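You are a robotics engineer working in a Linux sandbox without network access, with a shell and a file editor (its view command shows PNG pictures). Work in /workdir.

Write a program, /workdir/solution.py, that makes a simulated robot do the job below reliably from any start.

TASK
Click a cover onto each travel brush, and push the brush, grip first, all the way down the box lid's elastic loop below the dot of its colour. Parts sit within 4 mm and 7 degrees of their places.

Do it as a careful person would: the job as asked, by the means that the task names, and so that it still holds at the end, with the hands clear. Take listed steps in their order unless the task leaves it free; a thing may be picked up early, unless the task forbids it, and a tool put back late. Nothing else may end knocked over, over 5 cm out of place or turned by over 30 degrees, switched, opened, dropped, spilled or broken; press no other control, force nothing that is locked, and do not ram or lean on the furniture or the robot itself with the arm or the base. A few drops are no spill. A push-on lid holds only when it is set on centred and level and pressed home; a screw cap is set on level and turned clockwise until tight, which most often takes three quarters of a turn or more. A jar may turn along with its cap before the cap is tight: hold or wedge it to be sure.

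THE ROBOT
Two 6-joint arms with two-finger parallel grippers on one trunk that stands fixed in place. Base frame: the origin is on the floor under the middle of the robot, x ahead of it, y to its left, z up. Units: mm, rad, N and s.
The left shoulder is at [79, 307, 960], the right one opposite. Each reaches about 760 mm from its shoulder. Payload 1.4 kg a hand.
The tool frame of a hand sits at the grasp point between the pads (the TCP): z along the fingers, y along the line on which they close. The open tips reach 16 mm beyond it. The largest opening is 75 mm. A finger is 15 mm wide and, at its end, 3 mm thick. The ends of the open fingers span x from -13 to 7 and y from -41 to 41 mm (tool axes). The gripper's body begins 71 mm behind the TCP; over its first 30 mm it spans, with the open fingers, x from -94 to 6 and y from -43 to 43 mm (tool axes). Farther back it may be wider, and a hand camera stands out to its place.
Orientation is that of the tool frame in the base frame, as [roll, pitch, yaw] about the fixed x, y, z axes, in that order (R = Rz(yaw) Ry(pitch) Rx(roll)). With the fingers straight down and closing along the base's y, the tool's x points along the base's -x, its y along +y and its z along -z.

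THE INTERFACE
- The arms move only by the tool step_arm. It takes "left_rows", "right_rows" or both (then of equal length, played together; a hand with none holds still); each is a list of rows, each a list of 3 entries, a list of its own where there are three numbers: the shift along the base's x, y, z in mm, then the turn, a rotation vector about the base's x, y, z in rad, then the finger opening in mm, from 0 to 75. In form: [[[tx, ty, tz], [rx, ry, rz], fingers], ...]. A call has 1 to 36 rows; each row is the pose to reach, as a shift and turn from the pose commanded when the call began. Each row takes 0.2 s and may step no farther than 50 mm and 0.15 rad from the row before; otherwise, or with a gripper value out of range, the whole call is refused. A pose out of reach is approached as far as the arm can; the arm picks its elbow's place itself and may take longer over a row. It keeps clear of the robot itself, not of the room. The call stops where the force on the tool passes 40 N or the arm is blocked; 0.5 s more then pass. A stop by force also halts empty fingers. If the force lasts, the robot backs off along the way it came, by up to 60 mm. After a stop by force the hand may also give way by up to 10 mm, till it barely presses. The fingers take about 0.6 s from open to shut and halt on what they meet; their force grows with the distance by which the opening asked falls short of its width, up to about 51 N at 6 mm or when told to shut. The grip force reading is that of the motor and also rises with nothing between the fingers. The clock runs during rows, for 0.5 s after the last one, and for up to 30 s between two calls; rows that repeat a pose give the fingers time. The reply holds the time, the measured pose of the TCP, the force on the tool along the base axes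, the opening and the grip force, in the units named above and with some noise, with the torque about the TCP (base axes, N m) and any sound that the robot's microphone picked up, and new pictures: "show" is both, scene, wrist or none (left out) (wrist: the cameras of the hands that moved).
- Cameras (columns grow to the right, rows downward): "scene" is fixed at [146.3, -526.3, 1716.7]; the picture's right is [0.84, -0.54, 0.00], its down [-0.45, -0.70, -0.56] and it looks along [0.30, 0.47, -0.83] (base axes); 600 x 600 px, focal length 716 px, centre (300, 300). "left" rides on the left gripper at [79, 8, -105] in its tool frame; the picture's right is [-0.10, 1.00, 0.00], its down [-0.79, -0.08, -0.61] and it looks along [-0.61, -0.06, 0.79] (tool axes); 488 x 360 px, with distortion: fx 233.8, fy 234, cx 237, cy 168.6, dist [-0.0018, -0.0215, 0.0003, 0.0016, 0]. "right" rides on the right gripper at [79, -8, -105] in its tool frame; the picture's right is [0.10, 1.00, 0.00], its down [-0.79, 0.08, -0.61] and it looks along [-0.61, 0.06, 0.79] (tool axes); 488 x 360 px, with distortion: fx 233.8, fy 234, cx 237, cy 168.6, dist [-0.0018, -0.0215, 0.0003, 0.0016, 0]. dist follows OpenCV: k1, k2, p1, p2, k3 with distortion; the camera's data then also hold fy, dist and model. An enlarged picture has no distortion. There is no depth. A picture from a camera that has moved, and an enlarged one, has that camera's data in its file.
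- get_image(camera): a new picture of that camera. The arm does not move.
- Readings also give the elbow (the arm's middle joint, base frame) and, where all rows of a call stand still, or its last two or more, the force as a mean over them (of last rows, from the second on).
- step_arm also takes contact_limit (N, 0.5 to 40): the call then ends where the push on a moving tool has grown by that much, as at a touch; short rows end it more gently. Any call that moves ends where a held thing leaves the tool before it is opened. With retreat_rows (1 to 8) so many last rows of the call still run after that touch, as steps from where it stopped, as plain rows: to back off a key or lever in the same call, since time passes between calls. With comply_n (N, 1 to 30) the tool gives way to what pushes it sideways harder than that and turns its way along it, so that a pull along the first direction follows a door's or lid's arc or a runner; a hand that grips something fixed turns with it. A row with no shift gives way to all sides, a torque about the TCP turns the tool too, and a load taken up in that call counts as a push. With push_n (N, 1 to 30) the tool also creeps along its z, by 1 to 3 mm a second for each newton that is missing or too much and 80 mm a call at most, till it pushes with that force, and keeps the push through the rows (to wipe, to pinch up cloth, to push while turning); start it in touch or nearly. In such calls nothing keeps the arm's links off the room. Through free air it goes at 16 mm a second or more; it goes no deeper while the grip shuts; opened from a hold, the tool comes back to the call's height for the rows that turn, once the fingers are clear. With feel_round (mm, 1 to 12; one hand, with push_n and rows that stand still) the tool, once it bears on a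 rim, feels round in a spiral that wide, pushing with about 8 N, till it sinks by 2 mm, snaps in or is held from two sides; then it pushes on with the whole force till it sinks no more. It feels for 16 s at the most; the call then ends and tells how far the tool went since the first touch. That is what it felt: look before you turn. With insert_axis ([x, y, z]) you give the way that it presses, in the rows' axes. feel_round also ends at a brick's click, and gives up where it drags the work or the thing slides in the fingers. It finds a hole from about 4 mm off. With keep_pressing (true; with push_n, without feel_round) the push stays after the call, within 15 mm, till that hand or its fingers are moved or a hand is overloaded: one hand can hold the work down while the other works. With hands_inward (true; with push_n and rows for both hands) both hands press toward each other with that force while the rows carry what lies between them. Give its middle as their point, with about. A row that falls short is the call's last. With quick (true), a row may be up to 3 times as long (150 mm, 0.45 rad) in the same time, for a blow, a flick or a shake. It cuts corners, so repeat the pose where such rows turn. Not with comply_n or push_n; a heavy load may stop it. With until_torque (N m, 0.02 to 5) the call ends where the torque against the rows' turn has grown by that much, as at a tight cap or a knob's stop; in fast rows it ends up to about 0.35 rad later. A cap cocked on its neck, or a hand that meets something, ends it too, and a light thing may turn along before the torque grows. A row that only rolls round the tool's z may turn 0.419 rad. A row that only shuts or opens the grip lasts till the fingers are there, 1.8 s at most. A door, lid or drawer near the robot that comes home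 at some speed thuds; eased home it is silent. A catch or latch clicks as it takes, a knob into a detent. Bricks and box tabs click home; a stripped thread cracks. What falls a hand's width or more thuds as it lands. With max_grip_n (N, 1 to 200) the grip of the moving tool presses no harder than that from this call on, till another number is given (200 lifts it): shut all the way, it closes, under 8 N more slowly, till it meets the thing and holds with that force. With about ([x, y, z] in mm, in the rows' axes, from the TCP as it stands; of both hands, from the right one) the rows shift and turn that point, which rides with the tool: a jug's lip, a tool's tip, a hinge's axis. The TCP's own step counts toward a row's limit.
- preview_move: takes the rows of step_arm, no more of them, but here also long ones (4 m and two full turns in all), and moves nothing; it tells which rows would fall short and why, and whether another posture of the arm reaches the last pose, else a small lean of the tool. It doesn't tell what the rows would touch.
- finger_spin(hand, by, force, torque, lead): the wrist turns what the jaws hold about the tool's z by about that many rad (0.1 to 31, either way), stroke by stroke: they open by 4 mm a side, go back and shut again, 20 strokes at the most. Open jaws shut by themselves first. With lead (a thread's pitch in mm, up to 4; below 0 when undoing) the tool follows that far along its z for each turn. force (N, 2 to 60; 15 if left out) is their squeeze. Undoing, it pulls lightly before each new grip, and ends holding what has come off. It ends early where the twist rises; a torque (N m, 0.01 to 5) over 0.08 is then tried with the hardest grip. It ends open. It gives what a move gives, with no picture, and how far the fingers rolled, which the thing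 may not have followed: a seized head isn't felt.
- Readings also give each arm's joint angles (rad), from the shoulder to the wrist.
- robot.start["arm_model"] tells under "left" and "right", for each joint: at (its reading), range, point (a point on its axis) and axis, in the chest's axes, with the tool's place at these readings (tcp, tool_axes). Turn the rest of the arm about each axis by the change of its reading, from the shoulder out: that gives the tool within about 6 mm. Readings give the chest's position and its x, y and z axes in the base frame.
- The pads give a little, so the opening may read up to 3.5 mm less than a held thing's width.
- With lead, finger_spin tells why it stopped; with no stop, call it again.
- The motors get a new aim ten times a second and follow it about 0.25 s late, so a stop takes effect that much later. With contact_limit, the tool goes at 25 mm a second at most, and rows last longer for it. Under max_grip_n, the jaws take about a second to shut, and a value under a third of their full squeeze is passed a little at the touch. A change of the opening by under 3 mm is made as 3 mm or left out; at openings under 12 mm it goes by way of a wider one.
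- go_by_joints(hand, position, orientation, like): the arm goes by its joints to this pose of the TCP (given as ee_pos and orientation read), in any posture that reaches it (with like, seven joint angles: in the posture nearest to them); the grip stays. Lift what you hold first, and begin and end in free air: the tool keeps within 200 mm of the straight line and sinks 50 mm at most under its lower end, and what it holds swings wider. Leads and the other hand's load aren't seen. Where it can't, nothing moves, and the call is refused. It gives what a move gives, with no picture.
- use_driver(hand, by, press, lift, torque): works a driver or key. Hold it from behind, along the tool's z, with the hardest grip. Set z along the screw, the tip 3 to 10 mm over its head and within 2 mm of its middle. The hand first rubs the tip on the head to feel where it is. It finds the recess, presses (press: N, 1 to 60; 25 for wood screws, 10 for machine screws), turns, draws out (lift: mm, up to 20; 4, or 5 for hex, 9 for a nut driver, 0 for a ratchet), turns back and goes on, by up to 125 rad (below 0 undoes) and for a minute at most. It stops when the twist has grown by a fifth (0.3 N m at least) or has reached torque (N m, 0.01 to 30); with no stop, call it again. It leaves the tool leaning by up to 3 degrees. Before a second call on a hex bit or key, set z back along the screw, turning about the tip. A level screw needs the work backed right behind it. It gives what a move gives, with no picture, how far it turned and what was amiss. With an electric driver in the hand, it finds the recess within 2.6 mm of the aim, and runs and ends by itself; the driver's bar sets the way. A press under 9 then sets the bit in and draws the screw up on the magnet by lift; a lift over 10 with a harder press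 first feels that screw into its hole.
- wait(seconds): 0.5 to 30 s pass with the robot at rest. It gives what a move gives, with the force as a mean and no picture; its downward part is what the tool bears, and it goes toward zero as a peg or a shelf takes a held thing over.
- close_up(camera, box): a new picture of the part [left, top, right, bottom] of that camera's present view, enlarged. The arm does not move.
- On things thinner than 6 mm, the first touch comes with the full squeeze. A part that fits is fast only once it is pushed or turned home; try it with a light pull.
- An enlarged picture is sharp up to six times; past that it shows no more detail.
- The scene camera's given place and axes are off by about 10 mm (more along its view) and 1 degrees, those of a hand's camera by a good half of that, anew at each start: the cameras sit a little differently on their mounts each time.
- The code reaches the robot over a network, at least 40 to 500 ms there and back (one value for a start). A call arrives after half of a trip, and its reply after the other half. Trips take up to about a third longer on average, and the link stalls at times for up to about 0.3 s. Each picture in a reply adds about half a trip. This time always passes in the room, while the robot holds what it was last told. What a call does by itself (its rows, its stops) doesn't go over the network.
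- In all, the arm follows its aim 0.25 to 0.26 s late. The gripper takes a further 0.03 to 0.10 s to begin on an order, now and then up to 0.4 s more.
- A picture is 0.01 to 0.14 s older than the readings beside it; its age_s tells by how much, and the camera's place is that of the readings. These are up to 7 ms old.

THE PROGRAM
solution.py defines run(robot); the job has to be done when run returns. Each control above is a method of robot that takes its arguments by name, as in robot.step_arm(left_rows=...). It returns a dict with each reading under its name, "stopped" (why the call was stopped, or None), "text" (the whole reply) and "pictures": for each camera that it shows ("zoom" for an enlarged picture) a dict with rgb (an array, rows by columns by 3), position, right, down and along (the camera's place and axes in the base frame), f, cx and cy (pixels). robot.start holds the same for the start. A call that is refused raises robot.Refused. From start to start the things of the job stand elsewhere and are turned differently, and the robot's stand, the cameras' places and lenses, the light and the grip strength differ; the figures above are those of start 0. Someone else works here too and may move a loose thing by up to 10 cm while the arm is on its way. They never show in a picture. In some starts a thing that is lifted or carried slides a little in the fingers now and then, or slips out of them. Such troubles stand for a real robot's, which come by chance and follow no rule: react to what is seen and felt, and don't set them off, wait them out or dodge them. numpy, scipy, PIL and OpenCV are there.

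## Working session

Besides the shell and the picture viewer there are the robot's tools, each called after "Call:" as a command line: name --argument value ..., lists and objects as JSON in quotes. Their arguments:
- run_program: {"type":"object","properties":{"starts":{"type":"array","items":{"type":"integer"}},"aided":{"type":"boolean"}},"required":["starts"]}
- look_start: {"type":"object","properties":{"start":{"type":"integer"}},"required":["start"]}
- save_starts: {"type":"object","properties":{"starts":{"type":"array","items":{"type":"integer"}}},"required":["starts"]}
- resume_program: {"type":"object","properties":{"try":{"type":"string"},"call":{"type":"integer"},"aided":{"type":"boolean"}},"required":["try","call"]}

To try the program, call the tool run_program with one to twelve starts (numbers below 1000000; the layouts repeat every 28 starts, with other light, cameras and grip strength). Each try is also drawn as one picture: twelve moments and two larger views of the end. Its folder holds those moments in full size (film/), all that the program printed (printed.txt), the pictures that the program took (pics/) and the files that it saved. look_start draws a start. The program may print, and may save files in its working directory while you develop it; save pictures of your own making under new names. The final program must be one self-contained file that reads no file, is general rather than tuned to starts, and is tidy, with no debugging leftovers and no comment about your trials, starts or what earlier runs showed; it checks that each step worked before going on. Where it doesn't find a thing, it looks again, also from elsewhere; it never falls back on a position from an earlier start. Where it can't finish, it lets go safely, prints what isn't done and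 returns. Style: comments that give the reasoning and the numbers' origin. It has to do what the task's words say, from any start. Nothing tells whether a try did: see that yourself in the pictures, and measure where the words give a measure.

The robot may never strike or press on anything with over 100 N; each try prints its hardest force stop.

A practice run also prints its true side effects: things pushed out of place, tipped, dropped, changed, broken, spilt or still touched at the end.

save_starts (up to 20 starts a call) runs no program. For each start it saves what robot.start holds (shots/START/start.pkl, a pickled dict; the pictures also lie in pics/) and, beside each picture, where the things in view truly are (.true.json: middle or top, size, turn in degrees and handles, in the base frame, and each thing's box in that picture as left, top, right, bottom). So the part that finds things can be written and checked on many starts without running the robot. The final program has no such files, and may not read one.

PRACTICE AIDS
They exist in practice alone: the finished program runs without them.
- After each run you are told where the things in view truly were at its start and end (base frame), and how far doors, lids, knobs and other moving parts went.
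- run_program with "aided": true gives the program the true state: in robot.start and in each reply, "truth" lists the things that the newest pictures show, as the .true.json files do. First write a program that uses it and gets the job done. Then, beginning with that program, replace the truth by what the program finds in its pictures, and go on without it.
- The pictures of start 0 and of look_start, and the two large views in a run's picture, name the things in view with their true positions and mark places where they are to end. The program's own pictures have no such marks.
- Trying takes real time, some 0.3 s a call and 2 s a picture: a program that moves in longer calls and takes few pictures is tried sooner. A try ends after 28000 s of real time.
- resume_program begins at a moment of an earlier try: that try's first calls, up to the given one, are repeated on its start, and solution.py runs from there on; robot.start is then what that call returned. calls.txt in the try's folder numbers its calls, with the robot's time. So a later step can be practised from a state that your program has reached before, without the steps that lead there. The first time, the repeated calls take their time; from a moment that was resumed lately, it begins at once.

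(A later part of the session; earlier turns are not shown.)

Call:
run_program --starts '[0,26]'

```text
start 0: the program ran to its end; ended at 785 s after 454 calls; force stops 0; side effects: none; picture: runs/015_start0/film.png
truly, at the start (base frame, mm): walnut sketch box middle [440.0, -140.0, 760.0], turned -90.0 degrees; red travel brush middle [471.0, 75.0, 798.0], turned -80.0 degrees; yellow travel brush middle [456.0, 154.0, 799.0], turned -80.0 degrees; green travel brush middle [478.0, 36.0, 800.0], turned -80.0 degrees; blue travel brush middle [463.0, 114.0, 801.0], turned -80.0 degrees; brass travel cover middle [488.0, -292.0, 798.0], turned -95.0 degrees; brass travel cover middle [485.0, -332.0, 798.0], turned -95.0 degrees; brass travel cover middle [481.0, -372.0, 798.0], turned -95.0 degrees; brass travel cover middle [477.0, -412.0, 798.0], turned -95.0 degrees; label middle [666.0, 445.0, 815.0], turned -90.0 degrees; drilled brush stand middle [467.0, 95.0, 757.0], turned -80.0 degrees; cover peg block middle [483.0, -352.0, 759.0], turned -95.0 degrees; teal mailer right front ear middle [527.0, 690.0, 741.0], turned to -0.0 degrees (shut 90.0, open 0.0); teal mailer right inner wall middle [610.0, 623.0, 741.0], turned to 0.0 degrees (shut 90.0, open 0.0)
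truly, at the end (base frame, mm): walnut sketch box middle [440.0, -140.0, 760.0], turned -90.0 degrees; red travel brush middle [599.0, -90.0, 805.0], turned -112.0 degrees; yellow travel brush middle [600.0, -123.0, 806.0], turned -131.0 degrees; green travel brush middle [601.0, -158.0, 807.0], turned -112.0 degrees; blue travel brush middle [602.0, -191.0, 807.0], turned -130.0 degrees; brass travel cover middle [631.0, -124.0, 827.0], turned -100.0 degrees; brass travel cover middle [631.0, -191.0, 827.0], turned -103.0 degrees; brass travel cover middle [631.0, -91.0, 827.0], turned -88.0 degrees; brass travel cover middle [631.0, -158.0, 827.0], turned -93.0 degrees; cover peg block middle [474.0, -352.0, 759.0], turned -94.0 degrees; blue brush loop middle [582.0, -191.0, 795.0], slid to 0.1 (shut 0.0, open 3.0); green brush loop middle [582.0, -157.0, 795.0], slid to 0.1 (shut 0.0, open 3.0); yellow brush loop middle [582.0, -123.0, 795.0], slid to 0.1 (shut 0.0, open 3.0); drilled brush stand middle [467.0, 95.0, 757.0], turned -80.0 degrees; red brush loop middle [582.0, -89.0, 795.0], slid to 0.1 (shut 0.0, open 3.0); walnut box lid middle [647.0, -140.0, 832.0], turned to 145.0 degrees (shut 0.0, open 145.0)
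truly, parts that move: teal mailer right front ear turns from 90 (shut) to 0 (open) degrees: -0 at the start, -0 to -0 on the way, -0 at the end; teal mailer right inner wall turns from 90 (shut) to 0 (open) degrees: 0 at the start, 0 to 0 on the way, 0 at the end; red brush loop slides from 0 (shut) to 3 (open) mm: -0 at the start, -0 to 0.6 on the way, 0.1 at the end; blue brush loop slides from 0 (shut) to 3 (open) mm: -0 at the start, -0 to 1 on the way, 0.1 at the end; green brush loop slides from 0 (shut) to 3 (open) mm: -0 at the start, -0 to 0.8 on the way, 0.1 at the end; yellow brush loop slides from 0 (shut) to 3 (open) mm: -0 at the start, -0 to 0.5 on the way, 0.1 at the end; walnut box lid turns from 0 (shut) to 145 (open) degrees: 145 at the start, 145 to 145 on the way, 145 at the end; third toggle clip turns from 0 (shut) to 115 (open) degrees: 115 at the start, 115 to 115 on the way, 115 at the end

start 26: the program ran to its end; ended at 88 s after 55 calls; force stops 0; side effects: tb cover0 is still touched; picture: runs/015_start26/film.png
truly, at the start (base frame, mm): walnut sketch box middle [440.0, 10.0, 760.0], turned -90.0 degrees; red travel brush middle [511.0, 213.0, 798.0], turned -90.0 degrees; yellow travel brush middle [512.0, 293.0, 799.0], turned -90.0 degrees; green travel brush middle [511.0, 173.0, 800.0], turned -90.0 degrees; blue travel brush middle [511.0, 253.0, 801.0], turned -90.0 degrees; brass travel cover middle [457.0, -173.0, 798.0], turned -74.0 degrees; brass travel cover middle [468.0, -211.0, 798.0], turned -74.0 degrees; brass travel cover middle [478.0, -250.0, 798.0], turned -74.0 degrees; brass travel cover middle [489.0, -288.0, 798.0], turned -74.0 degrees; cover peg block middle [473.0, -230.0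, 759.0], turned -74.0 degrees; drilled brush stand middle [511.0, 233.0, 757.0], turned -90.0 degrees; first toggle clip middle [620.0, -545.0, 773.0], turned to 115.0 degrees (shut 0.0, open 115.0)
truly, at the end (base frame, mm): walnut sketch box middle [440.0, 10.0, 760.0], turned -90.0 degrees; red travel brush middle [511.0, 213.0, 798.0], turned -90.0 degrees; yellow travel brush middle [512.0, 293.0, 799.0], turned -90.0 degrees; green travel brush middle [511.0, 173.0, 800.0], turned -90.0 degrees; blue travel brush middle [511.0, 253.0, 801.0], turned -90.0 degrees; brass travel cover middle [295.0, -324.0, 988.0], turned -93.0 degrees; brass travel cover middle [467.0, -211.0, 798.0], turned -74.0 degrees; brass travel cover middle [478.0, -250.0, 798.0], turned -74.0 degrees; brass travel cover middle [489.0, -288.0, 798.0], turned -74.0 degrees; cover peg block middle [473.0, -231.0, 759.0], turned -74.0 degrees; drilled brush stand middle [511.0, 233.0, 757.0], turned -90.0 degrees; blue brush loop middle [582.0, -41.0, 795.0], slid to -0.0 (shut 0.0, open 3.0)
truly, parts that move: first toggle clip turns from 0 (shut) to 115 (open) degrees: 115 at the start, 115 to 115 on the way, 115 at the end; red brush loop slides from 0 (shut) to 3 (open) mm: -0 at the start, -0 to -0 on the way, -0 at the end; yellow brush loop slides from 0 (shut) to 3 (open) mm: -0 at the start, -0 to -0 on the way, -0 at the end; green brush loop slides from 0 (shut) to 3 (open) mm: -0 at the start, -0 to -0 on the way, -0 at the end; blue brush loop slides from 0 (shut) to 3 (open) mm: -0 at the start, -0 to -0 on the way, -0 at the end; walnut box lid turns from 0 (shut) to 145 (open) degrees: 145 at the start, 145 to 145 on the way, 145 at the end
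TROUBLE the lid is not where it was 22
TROUBLE right arm cannot reach 50
```

```bash
cd /workdir && cat runs/015_start0/log.txt | cut -c1-190 | head -150; cat runs/015_start26/log.txt | cut -c1-190
```

```text
   [001 c2] fingers score 0.82 n 112 at [-0.54  0.86 -1.19] sd [0.15 0.1  0.27]
   [002 c4] fingers score 0.77 n 112 at [ 0.08 -0.06  0.15] sd [0.09 0.06 0.12]
   [003 c6] fingers score 0.82 n 112 at [ 7.23  1.2  -4.75] sd [0.15 0.1  0.26]
   [004 c8] fingers score 0.78 n 112 at [ 0.08 -0.03  0.25] sd [0.09 0.06 0.13]
== find c9 t12.6 stand {'stand': ['brush', 'brush', 'brush', 'brush'], 'pegs': ['cover', 'cover', 'cover', 'cover']}
   wood [[468.0, 80.0, 0.1], [244.0, -32.0, 0.0], [368.0, -140.0, 0.0], [708.0, -336.0, 0.84]]
   [006 c12] stand score 0.84 n 240 at [471.62  81.67 747.44] sd [0.8  0.38 1.12]
      miss [2.2  2.08 7.41] [-0.72 -2.31  2.32]
== find c13 t19.5 pegs {'stand': ['brush', 'brush', 'brush', 'brush'], 'pegs': ['cover', 'cover', 'cover', 'cover']}
   wood [[452.0, 88.0, 0.21], [464.0, -348.0, -0.1], [360.0, -128.0, 0.0], [820.0, 412.0, -0.73]]
   [008 c16] pegs score 0.44 n 305 at [444.32  69.53 756.34] sd [1.58 2.55 2.47]
   [009 c17] pegs score 0.91 n 248 at [ 472.31 -350.36  733.85] sd [0.53 0.15 0.73]
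      miss [ 9.4  -2.55 -3.4 ] [0.34 1.79 0.78]
== find c17 t21.6 lid {'stand': ['brush', 'brush', 'brush', 'brush'], 'pegs': ['cover', 'cover', 'cover', 'cover']}
   wood [[532.0, -136.0, 0.0], [680.0, -132.0, 0.0], [516.0, 404.0, 0.52], [420.0, 376.0, 0.0]]
   [011 c20] lid score 0.86 n 161 at [ 553.22 -138.83  777.59] sd [2.57 0.25 1.79]
      miss [21.53 -3.39 -2.86] [ 0.52  0.42 -0.08]
== read_dots c20 t27.4 {'stand': ['brush', 'brush', 'brush', 'brush'], 'pegs': ['cover', 'cover', 'cover', 'cover']}
   [012 c22] lid score 0.87 n 244 at [ 549.76 -140.24  780.68] sd [0.34 0.23 0.51]
      miss [-0.78 -0.32  0.2 ] [0.47 0.12 0.26]
== fetch_cover c23 t32.3 {'stand': ['brush', 'brush', 'brush', 'brush'], 'pegs': ['cover', 'cover', 'cover', 'cover']}
   [013 c25] pegs score 0.93 n 300 at [ 480.94 -352.42  737.62] sd [0.25 0.11 0.23]
      miss [-1.31 -0.39 -2.5 ] [ 0.09  0.32 -0.24]
   [014 c27] pegs score 0.93 n 302 at [ 484.48 -353.39  739.56] sd [0.19 0.09 0.18]
      miss [ 0.05 -0.77 -0.48] [-0.12  0.19 -0.29]
   [015 c28] cover score 0.86 n 128 at [ 490.08 -293.14  757.56] sd [0.4  0.12 0.32] moved [-0.12 -0.07  0.05  0.01 -0.1   0.  ]
   [016 c41] cover score 0.79 n 79 at [ 488.25 -293.57  862.7 ] sd [1.08 0.2  0.3 ] moved [ 0.58  0.02 -0.1   0.1  -1.03  0.  ]
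   c41 seat [-0.47  0.13  5.53] 39.0
== set_cover c41 t63.5 right {'stand': ['brush', 'brush', 'brush', 'brush'], 'pegs': ['cover', 'cover', 'cover', None]}
   [017 c43] stand score 0.77 n 190 at [465.73  97.93 741.09] sd [0.92 0.77 1.17]
      miss [10.46 10.67  0.78] [0.75 0.11 2.02]
   [018 c44] cover score 0.77 n 79 at [392.98  92.51 870.43] sd [0.67 0.88 0.26] moved [ 0.12 -0.06 -0.2   0.05 -0.17 -0.  ]
   c44 seat [-0.51  0.12  5.67] 38.8
   [019 c46] cover score 0.77 n 81 at [439.86 143.39 859.25] sd [0.68 0.88 0.26] moved [-0.06 -0.04  0.01  0.04 -0.01  0.  ]
   c46 seat [-0.59  0.12  5.47] 38.8
   [020 c47] brush score 0.66 n 65 at [452.13 155.76 750.84] sd [0.7  0.9  1.05] moved [-0.09 -0.01  0.04  0.52  0.05  0.  ]
   c56 down 100 [-0.15 -0.52 -0.91] [ 0.2  0.1 -0.3]
   c59 down 88 [-1.84 -2.11 -2.3 ] [-2.7 -3.  -0.8]
   c62 down 76 [-0.59 -0.36  0.12] [-0.5 -0.3  0.7]
   c63 down 64 [-0.31 -0.51 -0.24] [-0.7 -0.9  2.2]
== take_cover c66 t110.6 {'stand': ['brush', 'brush', 'brush', 'covered'], 'pegs': ['cover', 'cover', 'cover', None]}
   [021 c68] stand score 0.82 n 365 at [463.32 100.86 735.89] sd [0.42 0.34 0.84]
      miss [-0.64  4.51 -2.95] [-0.14 -0.72 -0.16]
   [022 c70] stand score 0.81 n 362 at [458.09 102.14 739.1 ] sd [0.34 0.31 0.68]
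      miss [-0.34  1.02 -0.11] [-0.29  0.03  0.23]
   [023 c71] covered score 0.86 n 158 at [445.27 161.54 754.68] sd [0.4  0.23 0.78] moved [-0.35  0.15  2.04  0.02  0.03  0.  ]
== click c74 t123.2 3 {'stand': ['brush', 'brush', 'brush', 'brush'], 'pegs': ['cover', 'cover', 'cover', None]}
   c75 press 8 [ 0.7 -0.7  6.7] [-1.09 -0.1  -1.31]
   c76 press 14 [ 0.5 -1.9 14.4] [-2.7  -0.12 -2.99]
   TEXT 77 heard: snap
   c77 press 19 [ 0.8 -0.7 16.6] [-4.41  0.16 -5.2 ]
   [024 c83] covered score 0.84 n 145 at [442.98 162.55 868.84] sd [1.04 0.47 0.67] moved [ 0.27  0.02  0.56 -0.01  0.04 -0.  ]
   [025 c84] covered score 0.84 n 144 at [442.9  162.61 868.92] sd [0.89 0.41 0.57] moved [ 0.13  0.05  0.64 -0.    0.01  0.  ]
   c84 seat [-0.9   0.04  4.65] 20.0
== hand_over c84 t140.1 {'stand': ['brush', 'brush', 'brush', None], 'pegs': ['cover', 'cover', 'cover', None]}
   [026 c86] covered score 0.82 n 145 at [305.55 -55.07 946.8 ] sd [0.63 0.84 0.49] moved [-0.22  0.1   0.13 -0.06 -0.09  0.  ]
   c86 seat [-0.52  0.03  5.05] 19.9
   c86 hue 42.897409381244834 [-132.73  123.74   40.01    2.22] 2
   [027 c88] covered score 0.77 n 140 at [305.19 -56.96 943.8 ] sd [0.72 1.18 1.46] moved [ 1.11 -1.39 -3.27  0.59 -0.06  0.  ]
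   [028 c90] covered score 0.76 n 136 at [305.4  -55.61 943.34] sd [0.58 1.06 1.17] moved [ 1.1   0.38  0.63  0.21 -0.05  0.  ]
   [029 c94] covered score 0.75 n 134 at [306.5  -55.64 943.34] sd [0.41 0.74 0.78] moved [ 0.4  -0.79  0.47 -0.12  0.02 -0.  ]
== push_in c98 t169.7 {'stand': ['brush', 'brush', 'brush', None], 'pegs': ['cover', 'cover', 'cover', None]}
   [030 c99] covered score 0.68 n 85 at [305.78 -56.13 942.72] sd [0.52 0.84 0.42] moved [ 0.34  0.05 -1.02 -0.09  0.38  0.  ]
   c99 seat [ 1.01 -0.04  9.18] 90.3
   c99 hue 37.09830423654791 [-132.73  123.74   40.01    2.22] 2
   [031 c101] lid score 0.86 n 194 at [ 547.9  -132.11  779.41] sd [0.25 0.32 0.25]
      miss [-0.   -1.23  0.24] [-0.05 -0.05 -0.35]
   [032 c103] covered score 0.69 n 83 at [ 573.71 -114.75  820.35] sd [0.71 0.22 0.72] moved [-0.52  0.01  0.68 -0.05  0.44  0.  ]
   c103 seat [-0.67 -0.07  8.67] 90.7
   [033 c104] lid score 0.84 n 159 at [ 548.69 -131.03  780.51] sd [0.21 0.36 0.22]
      miss [0.25 0.07 0.75] [-0.   -0.05  0.1 ]
   [034 c109] covered score 0.70 n 83 at [ 590.15 -112.36  802.48] sd [0.72 0.21 0.72] moved [-0.76 -0.01  0.02 -0.08 -0.07 -0.  ]
   c109 seat [ 0.02 -0.17  7.9 ] 90.7
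   [035 c110] lid score 0.84 n 132 at [ 548.53 -130.27  780.07] sd [0.17 0.39 0.17]
      miss [-0.29  0.19  0.45] [ 0.21 -0.07  0.01]
   c114 mouth [46.12  0.27 -5.96] -6.687756212037075 [3.2 1.3 2.8]
   c115 push 36 [36.57  0.6  -4.69] [ 7.42  2.89 -2.7 ]
   c116 push 28 [34.32  1.09 -4.67] [ 8.55  2.68 -2.99]
   c117 push 18 [17.83  2.91 -4.81] [ 7.18  1.89 -3.38]
   c118 push 8.1 [ 8.02  3.06 -5.28] [ 6.66  1.9  -2.9 ]
   c119 push 5.1 [ 7.55  2.86 -5.51] [ 5.75  1.91 -2.63]
   c120 push 2.0999999999999996 [ 7.53  3.01 -5.5 ] [ 7.05  1.4  -2.68]
   [036 c124] lid score 0.88 n 202 at [ 547.73 -128.    780.43] sd [0.23 0.27 0.17]
      miss [-1.1   2.91  1.01] [ 0.12 -0.08  0.17]
   [037 c125] covered score 0.53 n 198 at [ 557.5  -112.84  778.5 ] sd [0.68 0.12 0.41] moved [ 0.08 -1.62 -1.28  0.01  0.03 -0.  ]
   c125 RESULT 2 [ 7.05  0.01 -6.45] [-0.26  1.72]
== fetch_cover c125 t212.6 {'stand': ['brush', 'brush', 'brush', None], 'pegs': ['cover', 'cover', 'cover', None]}
   [038 c127] pegs score 0.92 n 253 at [ 482.94 -347.18  737.6 ] sd [0.29 0.11 0.26]
      miss [-2.51 -0.63 -1.36] [-0.07  0.2   1.31]
   [039 c129] pegs score 0.92 n 268 at [ 485.13 -344.37  739.66] sd [0.29 0.12 0.25]
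      miss [-0.54 -0.07 -0.26] [0.02 0.06 0.73]
   [040 c130] cover score 0.86 n 128 at [ 485.9  -324.63  757.81] sd [0.42 0.11 0.32] moved [-0.42 -0.09  0.13  0.05  0.05 -0.  ]
   [041 c144] cover score 0.79 n 81 at [ 483.77 -323.06  863.18] sd [1.08 0.19 0.27] moved [-0.36  0.03 -1.11  0.06  0.08  0.  ]
   c144 seat [0.89 0.08 5.7 ] 40.1
== set_cover c144 t244.1 right {'stand': ['brush', 'brush', 'brush', None], 'pegs': ['cover', 'cover', None, None]}
   [042 c146] stand score 0.78 n 174 at [458.45 105.65 740.84] sd [0.82 0.84 1.15]
      miss [0.38 0.58 0.27] [0.51 0.22 0.02]
   [043 c147] cover score 0.76 n 80 at [397.49  67.39 870.11] sd [0.7  0.86 0.26] moved [ 0.05 -0.01 -0.1   0.05 -0.1   0.  ]
   c147 seat [0.2  0.13 4.97] 40.0
   [044 c149] cover score 0.77 n 80 at [438.8  111.99 857.78] sd [0.72 0.86 0.25] moved [-0.09 -0.04  0.04 -0.05 -0.01  0.  ]
   c149 seat [0.18 0.04 4.79] 40.0
   [045 c150] brush score 0.45 n 57 at [453.   123.92 752.61] sd [0.79 0.94 1.28] moved [ 0.33  1.1   0.99 -0.04 -0.03 -0.  ]
   c160 down 100 [0.15 0.23 0.9 ] [0.6 0.5 1.8]
   c161 down 88 [0.29 0.69 0.13] [-0.6 -0.7  1.3]
   c163 down 76 [0.11 0.96 0.66] [1.6 0.7 1. ]
   c164 down 64 [-0.54 -0.4  -0.17] [-1.7  0.6  2.5]
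== take_cover c167 t287.2 {'stand': ['brush', 'brush', 'covered', None], 'pegs': ['cover', 'cover', None, None]}
   [046 c169] stand score 0.86 n 339 at [458.59 101.89 739.57] sd [0.35 0.22 0.72]
      miss [ 0.53 -1.   -0.08] [-0.23 -0.69 -0.22]
   [047 c171] stand score 0.85 n 305 at [455.69 102.61 740.12] sd [0.26 0.19 0.56]
      miss [-0.47 -1.84  0.71] [-0.18  0.25 -0.07]
   [048 c172] covered score 0.86 n 158 at [453.13 123.4  754.66] sd [0.39 0.25 0.78] moved [-0.3   0.02  2.2   0.02  0.15  0.  ]
== click c174 t298.8 2 {'stand': ['brush', 'brush', 'brush', None], 'pegs': ['cover', 'cover', None, None]}
   c175 press 8 [-0.8  0.3  6.4] [-1.02  0.58 -1.51]
   TEXT 176 heard: snap
   c176 press 14 [ 0.4  0.1 11.4] [-2.08  1.93 -3.99]
   [049 c182] covered score 0.85 n 146 at [451.03 124.93 866.97] sd [0.99 0.53 0.68] moved [ 0.17  0.02 -0.83 -0.07  0.03  0.  ]
   [050 c183] covered score 0.85 n 147 at [451.02 124.99 867.02] sd [0.84 0.45 0.58] moved [ 0.1   0.04 -0.79 -0.05  0.01 -0.  ]
   c183 seat [-0.39 -0.04  5.98] 20.0
== hand_over c183 t314.2 {'stand': ['brush', 'brush', None, None], 'pegs': ['cover', 'cover', None, None]}
   [051 c185] covered score 0.81 n 147 at [303.57 -56.09 941.95] sd [0.61 0.85 0.5 ] moved [-0.02  0.13  0.   -0.08  0.02  0.  ]
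   c185 seat [-0.64 -0.06  5.23] 20.0
   c185 hue -138.22324032513504 [-132.73  123.74   40.01    2.22] 0
   [052 c187] covered score 0.81 n 141 at [303.29 -57.97 939.78] sd [0.66 1.13 1.4 ] moved [ 0.54 -1.42 -2.69  0.53 -0.02 -0.  ]
   [053 c189] covered score 0.79 n 138 at [303.39 -57.32 939.49] sd [0.55 1.01 1.15] moved [0.63 0.09 0.26 0.19 0.03 0.  ]
   [054 c193] covered score 0.76 n 137 at [304.64 -57.8  938.79] sd [0.48 0.8  0.48] moved [ 0.71 -1.45 -0.17  0.12 -0.01 -0.  ]
   [055 c201] covered score 0.79 n 139 at [305.69 -58.21 938.96] sd [0.35 0.6  0.44] moved [ 0.04 -1.09  0.34 -0.    0.04 -0.  ]
== push_in c205 t353.7 {'stand': ['brush', 'brush', None, None], 'pegs': ['cover', 'cover', None, None]}
   [056 c206] covered score 0.75 n 86 at [304.83 -57.65 939.49] sd [0.32 0.5  0.37] moved [-0.25  0.12  0.08 -0.05  0.04  0.  ]
   c206 seat [-0.1   0.08  9.2 ] 89.8
   c206 hue -132.36625665653918 [-132.73  123.74   40.01    2.22] 0
   [057 c208] lid score 0.84 n 206 at [ 549.29 -130.8   777.81] sd [0.44 0.23 0.54]
      miss [ 1.   -1.61 -1.17] [0.31 0.1  0.25]
   [058 c210] covered score 0.70 n 86 at [ 574.93 -179.6   822.02] sd [0.72 0.2  0.45] moved [-0.15  0.04  0.01 -0.09 -0.32  0.  ]
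   c210 seat [-0.03  0.03  9.05] 89.5
   [059 c211] lid score 0.82 n 172 at [ 548.88 -129.84  779.46] sd [0.3  0.22 0.39]
      miss [ 0.64 -0.39 -0.24] [0.29 0.08 0.32]
   [060 c218] covered score 0.72 n 87 at [ 591.87 -180.02  802.05] sd [0.7  0.19 0.7 ] moved [-0.02  0.01  0.51  0.02  0.57  0.  ]
   c218 seat [-0.55  0.06  9.02] 90.1
   [061 c219] lid score 0.80 n 129 at [ 548.33 -128.21  779.82] sd [0.25 0.22 0.3 ]
      miss [-0.11  1.38  0.46] [0.43 0.02 0.24]
   c224 mouth [44.9  -0.31 -7.65] -6.750000000000001 [-1.2 -0.2  1.5]
   c225 push 36 [38.32  0.15 -7.17] [ 7.14  1.89 -2.73]
   c226 push 28 [33.86  0.96 -7.49] [ 7.49  1.29 -3.09]
   c227 push 18 [23.81  1.69 -7.54] [ 5.82  1.31 -3.04]
   c228 push 8.1 [12.07  1.66 -7.79] [ 3.9   0.63 -3.17]
   c229 push 5.1 [ 8.18  1.7  -7.53] [ 4.5   0.32 -3.35]
   c230 push 2.0999999999999996 [ 8.05  1.45 -7.64] [ 7.06  1.39 -3.89]
   [062 c234] lid score 0.86 n 198 at [ 548.28 -128.3   779.64] sd [0.33 0.21 0.23]
      miss [-0.37  1.92  0.68] [ 0.14 -0.14  0.23]
   [001 c2] fingers score 0.79 n 112 at [  7.98   0.07 -10.25] sd [0.14 0.11 0.27]
   [002 c4] fingers score 0.77 n 112 at [ 0.06 -0.09  0.23] sd [0.09 0.07 0.13]
   [003 c6] fingers score 0.82 n 112 at [ 1.35 -1.68  0.6 ] sd [0.15 0.1  0.27]
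   [004 c8] fingers score 0.79 n 112 at [0.08 0.09 0.2 ] sd [0.09 0.06 0.13]
== find c9 t13.7 stand {'stand': ['brush', 'brush', 'brush', 'brush'], 'pegs': ['cover', 'cover', 'cover', 'cover']}
   wood [[504.0, -280.0, 0.31], [532.0, 200.0, 0.0], [260.0, -44.0, 0.0], [384.0, -16.0, 0.0]]
   [006 c12] stand score 0.38 n 143 at [ 478.55 -252.91  789.95] sd [2.62 3.7  4.07]
   [007 c13] stand score 0.88 n 310 at [524.91 204.31 753.75] sd [0.65 0.16 0.71]
      miss [-9.5   6.65 13.59] [-3.82 -3.98 -0.78]
== find c14 t22.0 pegs {'stand': ['brush', 'brush', 'brush', 'brush'], 'pegs': ['cover', 'cover', 'cover', 'cover']}
   wood [[472.0, -224.0, 0.42], [480.0, 240.0, 0.0], [748.0, 536.0, -0.73], [356.0, 0.0, 0.1]]
   [009 c17] pegs score 0.93 n 278 at [ 472.39 -221.92  742.22] sd [0.51 0.15 0.66]
      miss [-0.17  2.43  8.03] [-0.53 -0.95 -4.43]
== find c17 t24.2 lid {'stand': ['brush', 'brush', 'brush', 'brush'], 'pegs': ['cover', 'cover', 'cover', 'cover']}
   wood [[524.0, 24.0, 0.0], [608.0, 36.0, 0.1], [688.0, 44.0, 0.1], [600.0, -236.0, -0.21]]
   [011 c20] lid score 0.88 n 203 at [540.41  30.07 772.91] sd [1.73 0.29 1.29]
      miss [16.7  10.96 -3.29] [0.01 0.51 3.83]
== read_dots c20 t29.6 {'stand': ['brush', 'brush', 'brush', 'brush'], 'pegs': ['cover', 'cover', 'cover', 'cover']}
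   [012 c22] lid score 0.84 n 235 at [544.91   7.29 774.75] sd [0.36 0.25 0.49]
      miss [  5.37 -19.9   -0.78] [-0.99 -0.65 -0.42]
TROUBLE the lid is not where it was 22
== read_dots c26 t34.8 {'stand': ['brush', 'brush', 'brush', 'brush'], 'pegs': ['cover', 'cover', 'cover', 'cover']}
   [016 c28] lid score 0.87 n 269 at [538.84  17.5  777.8 ] sd [0.33 0.24 0.47]
      miss [2.39 0.63 2.8 ] [ 0.36 -0.53 -0.  ]
== fetch_cover c29 t39.5 {'stand': ['brush', 'brush', 'brush', 'brush'], 'pegs': ['cover', 'cover', 'cover', 'cover']}
   [017 c31] pegs score 0.93 n 288 at [ 451.21 -228.93  729.9 ] sd [0.29 0.09 0.22]
      miss [-8.62 -5.2  -1.96] [-0.13  0.42 -0.48]
   [018 c33] pegs score 0.92 n 308 at [ 461.55 -224.63  738.89] sd [0.26 0.08 0.19]
      miss [-0.9  -0.72 -0.63] [-0.14  0.2  -0.27]
   [019 c34] cover score 0.86 n 128 at [ 444.99 -166.69  757.38] sd [0.39 0.19 0.18] moved [-0.14 -0.02 -0.32  0.07 -0.29  0.  ]
   [020 c44] cover score 0.78 n 79 at [ 444.57 -167.09  866.14] sd [0.96 0.41 0.19] moved [ 0.42 -0.01  1.26  0.2  -0.38  0.  ]
   c44 seat [-1.16  0.2   4.42] 49.6
== set_cover c44 t69.0 right {'stand': ['brush', 'brush', 'brush', 'brush'], 'pegs': ['cover', 'cover', 'cover', None]}
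   [021 c46] stand score 0.82 n 242 at [494.77 241.61 740.66] sd [0.62 0.89 0.78]
      miss [-2.2  12.57 -0.22] [0.18 0.35 2.23]
   [022 c47] cover score 0.78 n 79 at [434.93 135.49 868.93] sd [0.66 0.79 0.18] moved [ 0.05 -0.07 -0.01  0.01 -0.11 -0.  ]
   c47 seat [-0.23  0.14  5.28] 49.5
   [023 c49] cover score 0.77 n 79 at [485.79 206.41 856.03] sd [0.66 0.79 0.18] moved [-0.02 -0.05 -0.02  0.04 -0.04 -0.  ]
   c49 seat [-0.2   0.13  5.27] 49.5
   [024 c50] brush score 0.53 n 51 at [496.54 217.96 751.62] sd [0.85 1.1  0.86] moved [-0.06  1.42 -0.13  0.12  0.01 -0.  ]
TROUBLE right arm cannot reach 50
    left zero [-8.67 13.37  6.39 59.35 36.88  2.1 ] +- [12.13 21.95 24.43 16.33  8.05 19.12]
    left sag [ 4.09 17.09  4.95] +- [4.   5.99 5.  ]
    left mount [-1.13  0.91 -0.03] +- [4.93 4.96 4.98]
    left wobble [-0.03  0.01 -0.14 -0.    0.   -0.  ] +- [0.91 0.9  0.9  0.   0.   0.  ]
    right zero [ 7.12 -5.16  3.7  24.02 -2.09 60.4 ] +- [12.5   8.34 10.03  6.64  5.06  6.29]
    right sag [ 4.96 13.98 -0.11] +- [3.48 5.2  4.61]
    right mount [-0.07 -1.12  1.01] +- [4.14 3.9  4.96]
    right wobble [-0.03  0.   -0.04  0.   -0.   -0.  ] +- [0.83 0.91 0.85 0.   0.   0.  ]
    table [739.74] +- [1.95]
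    slope [0.6] +- [0.01]
    lid [539.89  14.5    0.01] +- [4.23 6.11 0.01]
    stand [497.82 236.98  -0.  ] +- [6.61 5.75 0.01]
    pegs [ 462.36 -226.39    0.28] +- [2.29 5.12 0.01]
```

View /workdir/runs/015_start0/film.png

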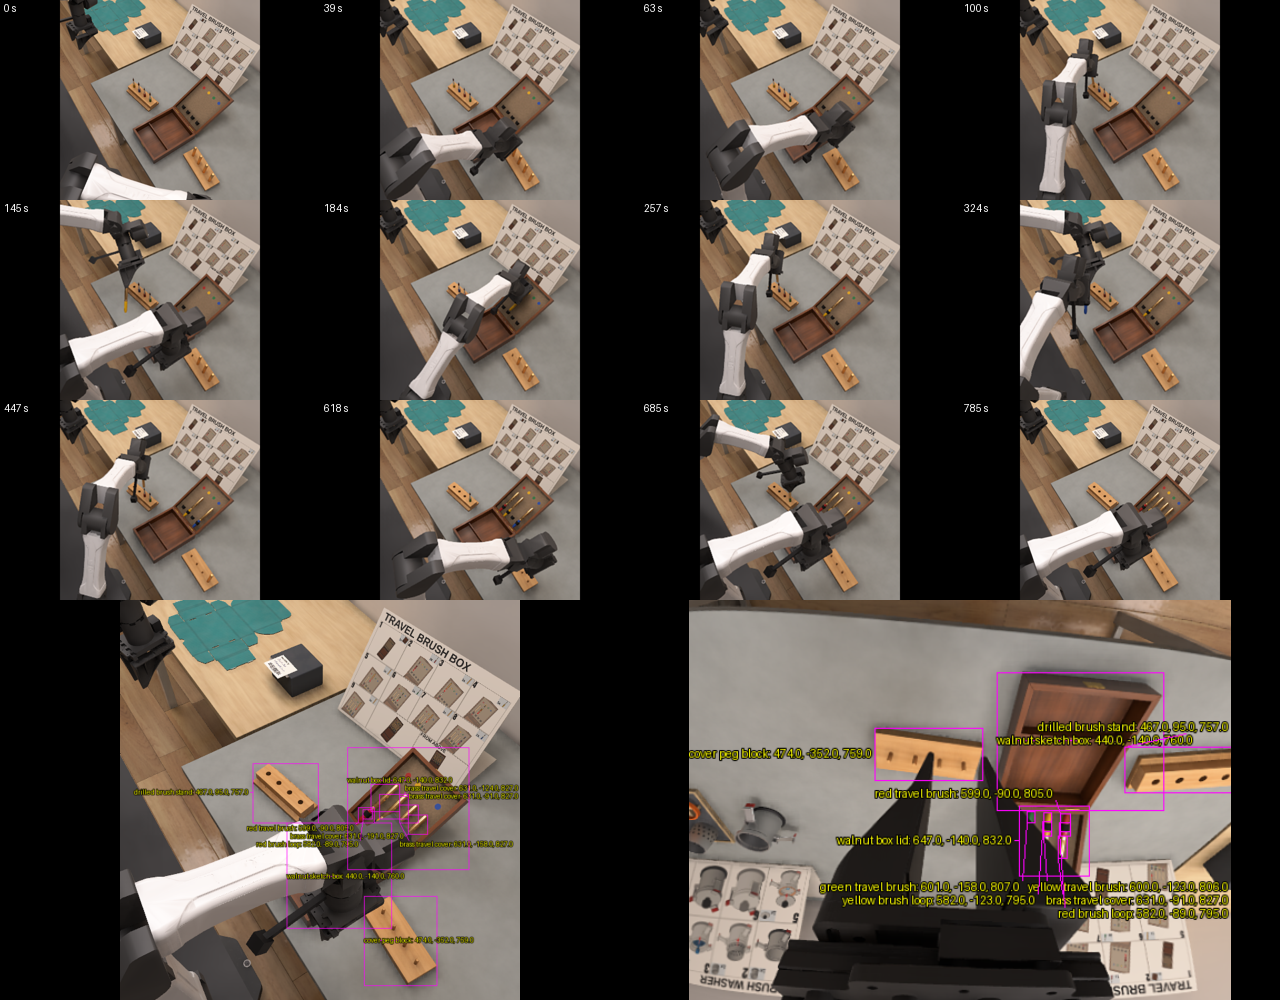

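```bash
cd /workdir && cat runs/015_start0/log.txt | cut -c1-170 | tail -n +151 | grep -v 'seat\|miss' ; ls runs/015_start0 | wc -l; du -sh runs/015_start0; df -h /workdir | tail -1
```

```text
   [063 c235] covered score 0.52 n 198 at [ 560.42 -180.    776.82] sd [0.68 0.14 0.41] moved [ 0.07 -0.63 -0.84 -0.28  0.02  0.  ]
   c235 RESULT 0 [ 7.65 -0.04 -8.3 ] [-0.3   2.36]
== fetch_cover c235 t402.7 {'stand': ['brush', 'brush', None, None], 'pegs': ['cover', 'cover', None, None]}
   [064 c237] pegs score 0.90 n 203 at [ 480.01 -346.52  738.1 ] sd [0.33 0.12 0.3 ]
   [065 c239] pegs score 0.90 n 214 at [ 481.43 -344.97  738.86] sd [0.34 0.13 0.28]
   [066 c240] cover score 0.86 n 128 at [ 480.14 -364.75  757.  ] sd [0.41 0.12 0.31] moved [-0.25 -0.14  0.02 -0.11  0.03  0.  ]
   [067 c251] cover score 0.79 n 83 at [ 476.02 -364.03  861.16] sd [1.08 0.2  0.31] moved [-0.15  0.02 -1.72  0.02 -0.29  0.  ]
== set_cover c251 t429.6 right {'stand': ['brush', 'brush', None, None], 'pegs': ['cover', None, None, None]}
   [068 c253] stand score 0.84 n 175 at [457.57 105.68 739.73] sd [0.46 0.53 0.69]
   [069 c254] cover score 0.74 n 82 at [404.47  33.29 869.58] sd [0.76 0.82 0.28] moved [ 0.01 -0.02 -0.09  0.07 -0.15  0.  ]
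   [070 c256] cover score 0.79 n 82 at [447.01  73.31 858.42] sd [0.77 0.82 0.27] moved [-0.06 -0.05 -0.    0.02 -0.08 -0.  ]
   [071 c257] brush score 0.53 n 58 at [461.39  84.01 750.21] sd [0.84 0.92 1.15] moved [-0.25 -0.06 -0.87  0.16  0.01  0.  ]
   c270 down 100 [-0.45 -1.04 -1.14] [1.5 2.2 2.1]
   c272 down 88 [-0.81 -0.12 -0.3 ] [0.9 0.3 2. ]
   c274 down 76 [-0.22 -0.08  0.17] [1.7 1.4 1.5]
   c277 down 64 [0.48 1.18 1.63] [-2.3 -1.   1.9]
== take_cover c280 t480.1 {'stand': ['brush', 'covered', None, None], 'pegs': ['cover', None, None, None]}
   [072 c282] stand score 0.88 n 269 at [458.36 105.38 739.84] sd [0.28 0.17 0.6 ]
   [073 c284] stand score 0.87 n 218 at [458.47 102.6  739.55] sd [0.45 0.3  0.92]
   [074 c285] covered score 0.86 n 158 at [462.55  82.86 753.89] sd [0.5  0.33 0.79] moved [-0.26 -0.06  1.87 -0.   -0.07  0.  ]
== click c289 t494.8 1 {'stand': ['brush', 'brush', None, None], 'pegs': ['cover', None, None, None]}
   c290 press 8 [ 2.2 -1.   8.3] [-0.75  0.96 -1.4 ]
   TEXT 291 heard: snap
   c291 press 14 [ 2.2 -0.7 12.4] [-2.62 -0.13 -3.71]
   [075 c297] covered score 0.85 n 146 at [462.06  84.9  870.1 ] sd [0.96 0.6  0.67] moved [ 0.07  0.   -0.19 -0.09 -0.02  0.  ]
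   [076 c298] covered score 0.85 n 146 at [462.05  84.95 870.12] sd [0.81 0.51 0.56] moved [ 0.07  0.02 -0.17 -0.08 -0.    0.  ]
== hand_over c298 t510.0 {'stand': ['brush', None, None, None], 'pegs': ['cover', None, None, None]}
   [077 c300] covered score 0.82 n 146 at [302.9  -55.82 941.71] sd [0.61 0.84 0.48] moved [-0.12  0.19  0.02 -0.08 -0.07  0.  ]
   c300 hue 2.30664143120184 [-132.73  123.74   40.01    2.22] 3
   [078 c302] covered score 0.80 n 141 at [300.4  -58.4  938.63] sd [0.69 1.18 1.31] moved [ 0.05 -0.46 -4.71  0.96 -0.04 -0.  ]
   [079 c304] covered score 0.82 n 138 at [300.09 -58.19 937.32] sd [0.37 0.67 0.6 ] moved [ 0.98  0.19 -0.86  0.14 -0.03  0.  ]
   [080 c309] covered score 0.83 n 135 at [300.4  -58.07 937.93] sd [0.28 0.5  0.4 ] moved [-0.22 -0.06  0.61 -0.11  0.08  0.  ]
== push_in c313 t541.2 {'stand': ['brush', None, None, None], 'pegs': ['cover', None, None, None]}
   [081 c314] covered score 0.74 n 87 at [300.44 -58.09 937.96] sd [0.33 0.53 0.35] moved [-0.04  0.11  0.02 -0.14 -0.02  0.  ]
   c314 hue 2.599990705878909 [-132.73  123.74   40.01    2.22] 3
   [082 c316] lid score 0.86 n 187 at [ 548.15 -132.27  778.55] sd [0.38 0.25 0.39]
   [083 c318] covered score 0.74 n 86 at [574.67 -78.84 821.64] sd [0.58 0.18 0.46] moved [-0.18  0.14 -0.02 -0.1  -0.09  0.  ]
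   [084 c319] lid score 0.86 n 147 at [ 549.28 -129.95  779.06] sd [0.31 0.31 0.31]
   [085 c330] covered score 0.68 n 86 at [590.33 -79.29 801.52] sd [0.69 0.19 0.43] moved [-0.15 -0.04 -0.24 -0.08  0.37  0.  ]
   [086 c331] lid score 0.83 n 115 at [ 549.18 -130.93  780.03] sd [0.31 0.33 0.28]
   c332 mouth [45.74  0.25 -7.23] -6.566201046180288 [5.5 3.3 2. ]
   c333 push 36 [37.27  0.43 -6.02] [ 8.18  3.6  -4.07]
   c334 push 28 [32.03  1.78 -6.2 ] [ 7.57  4.51 -4.25]
   c335 push 18 [19.81  2.75 -6.23] [ 7.31  3.31 -4.44]
   c336 push 8.1 [ 8.53  2.92 -6.38] [ 4.8   0.93 -3.8 ]
   c337 push 5.1 [ 7.12  2.8  -6.52] [ 7.22  3.3  -5.1 ]
   c338 push 2.0999999999999996 [ 6.72  2.83 -6.64] [ 5.61  1.83 -3.87]
   [087 c342] lid score 0.88 n 226 at [ 548.31 -128.16  779.46] sd [0.26 0.19 0.17]
   [088 c343] covered score 0.49 n 198 at [558.52 -79.52 777.06] sd [0.7  0.13 0.39] moved [ 0.07 -2.18 -0.05 -0.18  0.05  0.  ]
   c343 RESULT 3 [ 7.49 -0.07 -7.41] [-0.54  1.6 ]
== fetch_cover c343 t588.4 {'stand': ['brush', None, None, None], 'pegs': ['cover', None, None, None]}
   [089 c345] pegs score 0.88 n 154 at [ 478.05 -348.43  737.54] sd [0.41 0.15 0.39]
   [090 c347] pegs score 0.87 n 151 at [ 479.53 -345.7   738.69] sd [0.35 0.13 0.3 ]
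   [091 c348] cover score 0.86 n 128 at [ 476.18 -405.7   756.74] sd [0.41 0.14 0.33] moved [-0.44 -0.15  0.11 -0.18  0.02 -0.  ]
   [092 c360] cover score 0.79 n 80 at [ 475.16 -404.43  862.98] sd [1.06 0.26 0.3 ] moved [-0.06  0.04 -1.42  0.1  -0.34  0.  ]
== set_cover c360 t617.7 right {'stand': ['brush', None, None, None], 'pegs': [None, None, None, None]}
   [093 c362] stand score 0.86 n 173 at [459.31 105.29 739.11] sd [0.44 0.54 0.68]
   [094 c363] cover score 0.76 n 81 at [412.09  -4.54 872.41] sd [0.81 0.76 0.28] moved [-0.04 -0.08  0.03  0.05 -0.07 -0.  ]
   [095 c365] cover score 0.79 n 81 at [457.23  33.93 859.3 ] sd [0.8  0.76 0.28] moved [-0.06 -0.05 -0.03  0.03 -0.06 -0.  ]
   [096 c366] brush score 0.49 n 58 at [470.65  44.15 751.17] sd [0.85 0.82 1.18] moved [ 0.23  0.04  0.46  0.16 -0.04  0.  ]
   c377 down 100 [-0.63  0.54 -0.19] [1.3 0.8 1.4]
   c380 down 88 [-0.69  0.19  0.57] [1.9 1.1 0.3]
   c382 down 76 [-0.65 -0.14  0.13] [0.8 0.4 1.4]
   c383 down 64 [-0.11  0.53  0.42] [-1.5 -0.1  1.1]
== take_cover c386 t663.7 {'stand': ['covered', None, None, None], 'pegs': [None, None, None, None]}
   [097 c388] stand score 0.86 n 181 at [458.56 103.4  739.91] sd [0.85 0.4  1.87]
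   [098 c390] stand score 0.87 n 174 at [459.88 103.08 739.3 ] sd [0.69 0.33 1.43]
   [099 c391] covered score 0.83 n 158 at [471.23  42.93 753.43] sd [0.5  0.37 0.83] moved [-0.21  0.07  1.75 -0.08 -0.12  0.  ]
== click c394 t677.5 0 {'stand': ['brush', None, None, None], 'pegs': [None, None, None, None]}
   c395 press 8 [0.3 0.  6.4] [-2.63 -0.11 -4.05]
   TEXT 396 heard: snap
   c396 press 14 [ 3.  -1.4 14.8] [-4.25  0.09 -6.93]
   [100 c402] covered score 0.84 n 147 at [472.13  42.14 875.63] sd [0.95 0.68 0.69] moved [-0.57  0.06 -0.83 -0.11  0.25  0.  ]
   [101 c403] covered score 0.83 n 147 at [472.13  42.2  875.66] sd [0.81 0.58 0.58] moved [-0.55  0.07 -0.81 -0.08  0.27  0.  ]
== hand_over c403 t693.2 {'stand': [None, None, None, None], 'pegs': [None, None, None, None]}
   [102 c405] covered score 0.81 n 146 at [304.68 -55.07 942.22] sd [0.61 0.84 0.49] moved [-0.38  0.16  0.13  0.   -0.19  0.  ]
   c405 hue 131.51751588189416 [-132.73  123.74   40.01    2.22] 1
   [103 c407] covered score 0.86 n 143 at [302.79 -56.32 938.2 ] sd [0.51 0.86 0.98] moved [ 1.36 -0.07 -4.22  0.85 -0.35 -0.  ]
   [104 c409] covered score 0.83 n 141 at [302.53 -56.12 938.17] sd [0.53 0.94 0.7 ] moved [ 0.02  0.14 -0.01  0.19 -0.02 -0.  ]
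   [105 c415] covered score 0.81 n 137 at [303.16 -56.66 938.6 ] sd [0.31 0.55 0.43] moved [-0.31 -0.76  0.24 -0.06  0.1   0.  ]
== push_in c419 t725.8 {'stand': [None, None, None, None], 'pegs': [None, None, None, None]}
   [106 c420] covered score 0.78 n 90 at [302.84 -56.78 938.77] sd [0.28 0.46 0.35] moved [-0.04  0.14 -0.17  0.    0.31  0.  ]
   c420 hue 119.07261182614708 [-132.73  123.74   40.01    2.22] 1
   [107 c422] lid score 0.87 n 198 at [ 549.11 -133.73  778.16] sd [0.25 0.29 0.28]
   [108 c424] covered score 0.76 n 86 at [ 573.99 -147.34  820.93] sd [0.47 0.22 0.41] moved [ 0.04  0.08  0.09 -0.1  -0.29  0.  ]
   [109 c425] lid score 0.85 n 153 at [ 549.15 -132.16  778.84] sd [0.23 0.38 0.26]
   [110 c436] covered score 0.72 n 85 at [ 592.1  -148.35  800.77] sd [0.71 0.23 0.71] moved [ 0.22  0.05  0.63 -0.04  0.55  0.  ]
   [111 c437] lid score 0.82 n 133 at [ 548.6  -131.    779.26] sd [0.19 0.38 0.21]
   c442 mouth [46.77  0.86 -6.53] -6.750000000000001 [3.5 0.7 0.4]
   c443 push 36 [38.38  0.09 -7.2 ] [ 7.37  2.92 -3.99]
   c444 push 28 [33.05  1.64 -7.48] [ 7.22  3.41 -5.1 ]
   c445 push 18 [19.7   1.85 -7.44] [ 6.11  0.82 -5.07]
   c446 push 8.1 [ 8.8   2.17 -7.72] [ 6.02  1.53 -4.15]
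   c447 push 5.1 [ 8.35  2.27 -7.6 ] [ 6.75  1.92 -4.17]
   c448 push 2.0999999999999996 [ 8.29  2.28 -7.7 ] [ 7.04  1.22 -3.03]
   [112 c452] lid score 0.87 n 202 at [ 548.44 -130.04  779.06] sd [0.25 0.25 0.18]
   [113 c453] covered score 0.59 n 198 at [ 560.37 -148.25  776.13] sd [0.68 0.14 0.41] moved [ 0.11 -1.85 -0.61  0.07  0.05 -0.  ]
   c453 RESULT 1 [ 7.9   0.13 -8.5 ] [-0.64  2.04]
    left zero [-19.76   8.38  -8.88  46.97   1.75  28.22] +- [ 4.38 10.41 13.68  8.78  5.46  6.71]
    left sag [ 3.87 15.83  4.26] +- [3.78 5.73 4.9 ]
    left mount [-0.48  2.52 -0.66] +- [4.61 4.52 4.96]
    left wobble [ 0.42 -0.72  0.11  0.    0.    0.  ] +- [0.69 0.68 0.77 0.   0.   0.  ]
    right zero [ 21.15  -9.25   2.77 -21.62  12.25   3.56] +- [5.23 5.98 6.62 5.06 4.45 5.58]
    right sag [ 7.69 14.12  2.35] +- [3.23 5.07 4.66]
    right mount [2.97 0.03 0.01] +- [3.77 3.32 4.96]
    right wobble [ 0.22 -1.34  0.65  0.    0.    0.  ] +- [0.47 0.54 0.47 0.   0.   0.  ]
    table [738.64] +- [1.33]
    slope [0.6] +- [0.]
    lid [ 548.87 -131.49    0.01] +- [1.22 2.61 0.01]
    stand [459.71 101.57   0.19] +- [1.97 2.31 0.01]
    pegs [ 478.94 -346.53   -0.05] +- [1.45 2.15 0.01]
231
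120M	runs/015_start0
/dev/vda        252G  2.0G   80G   3% /
```

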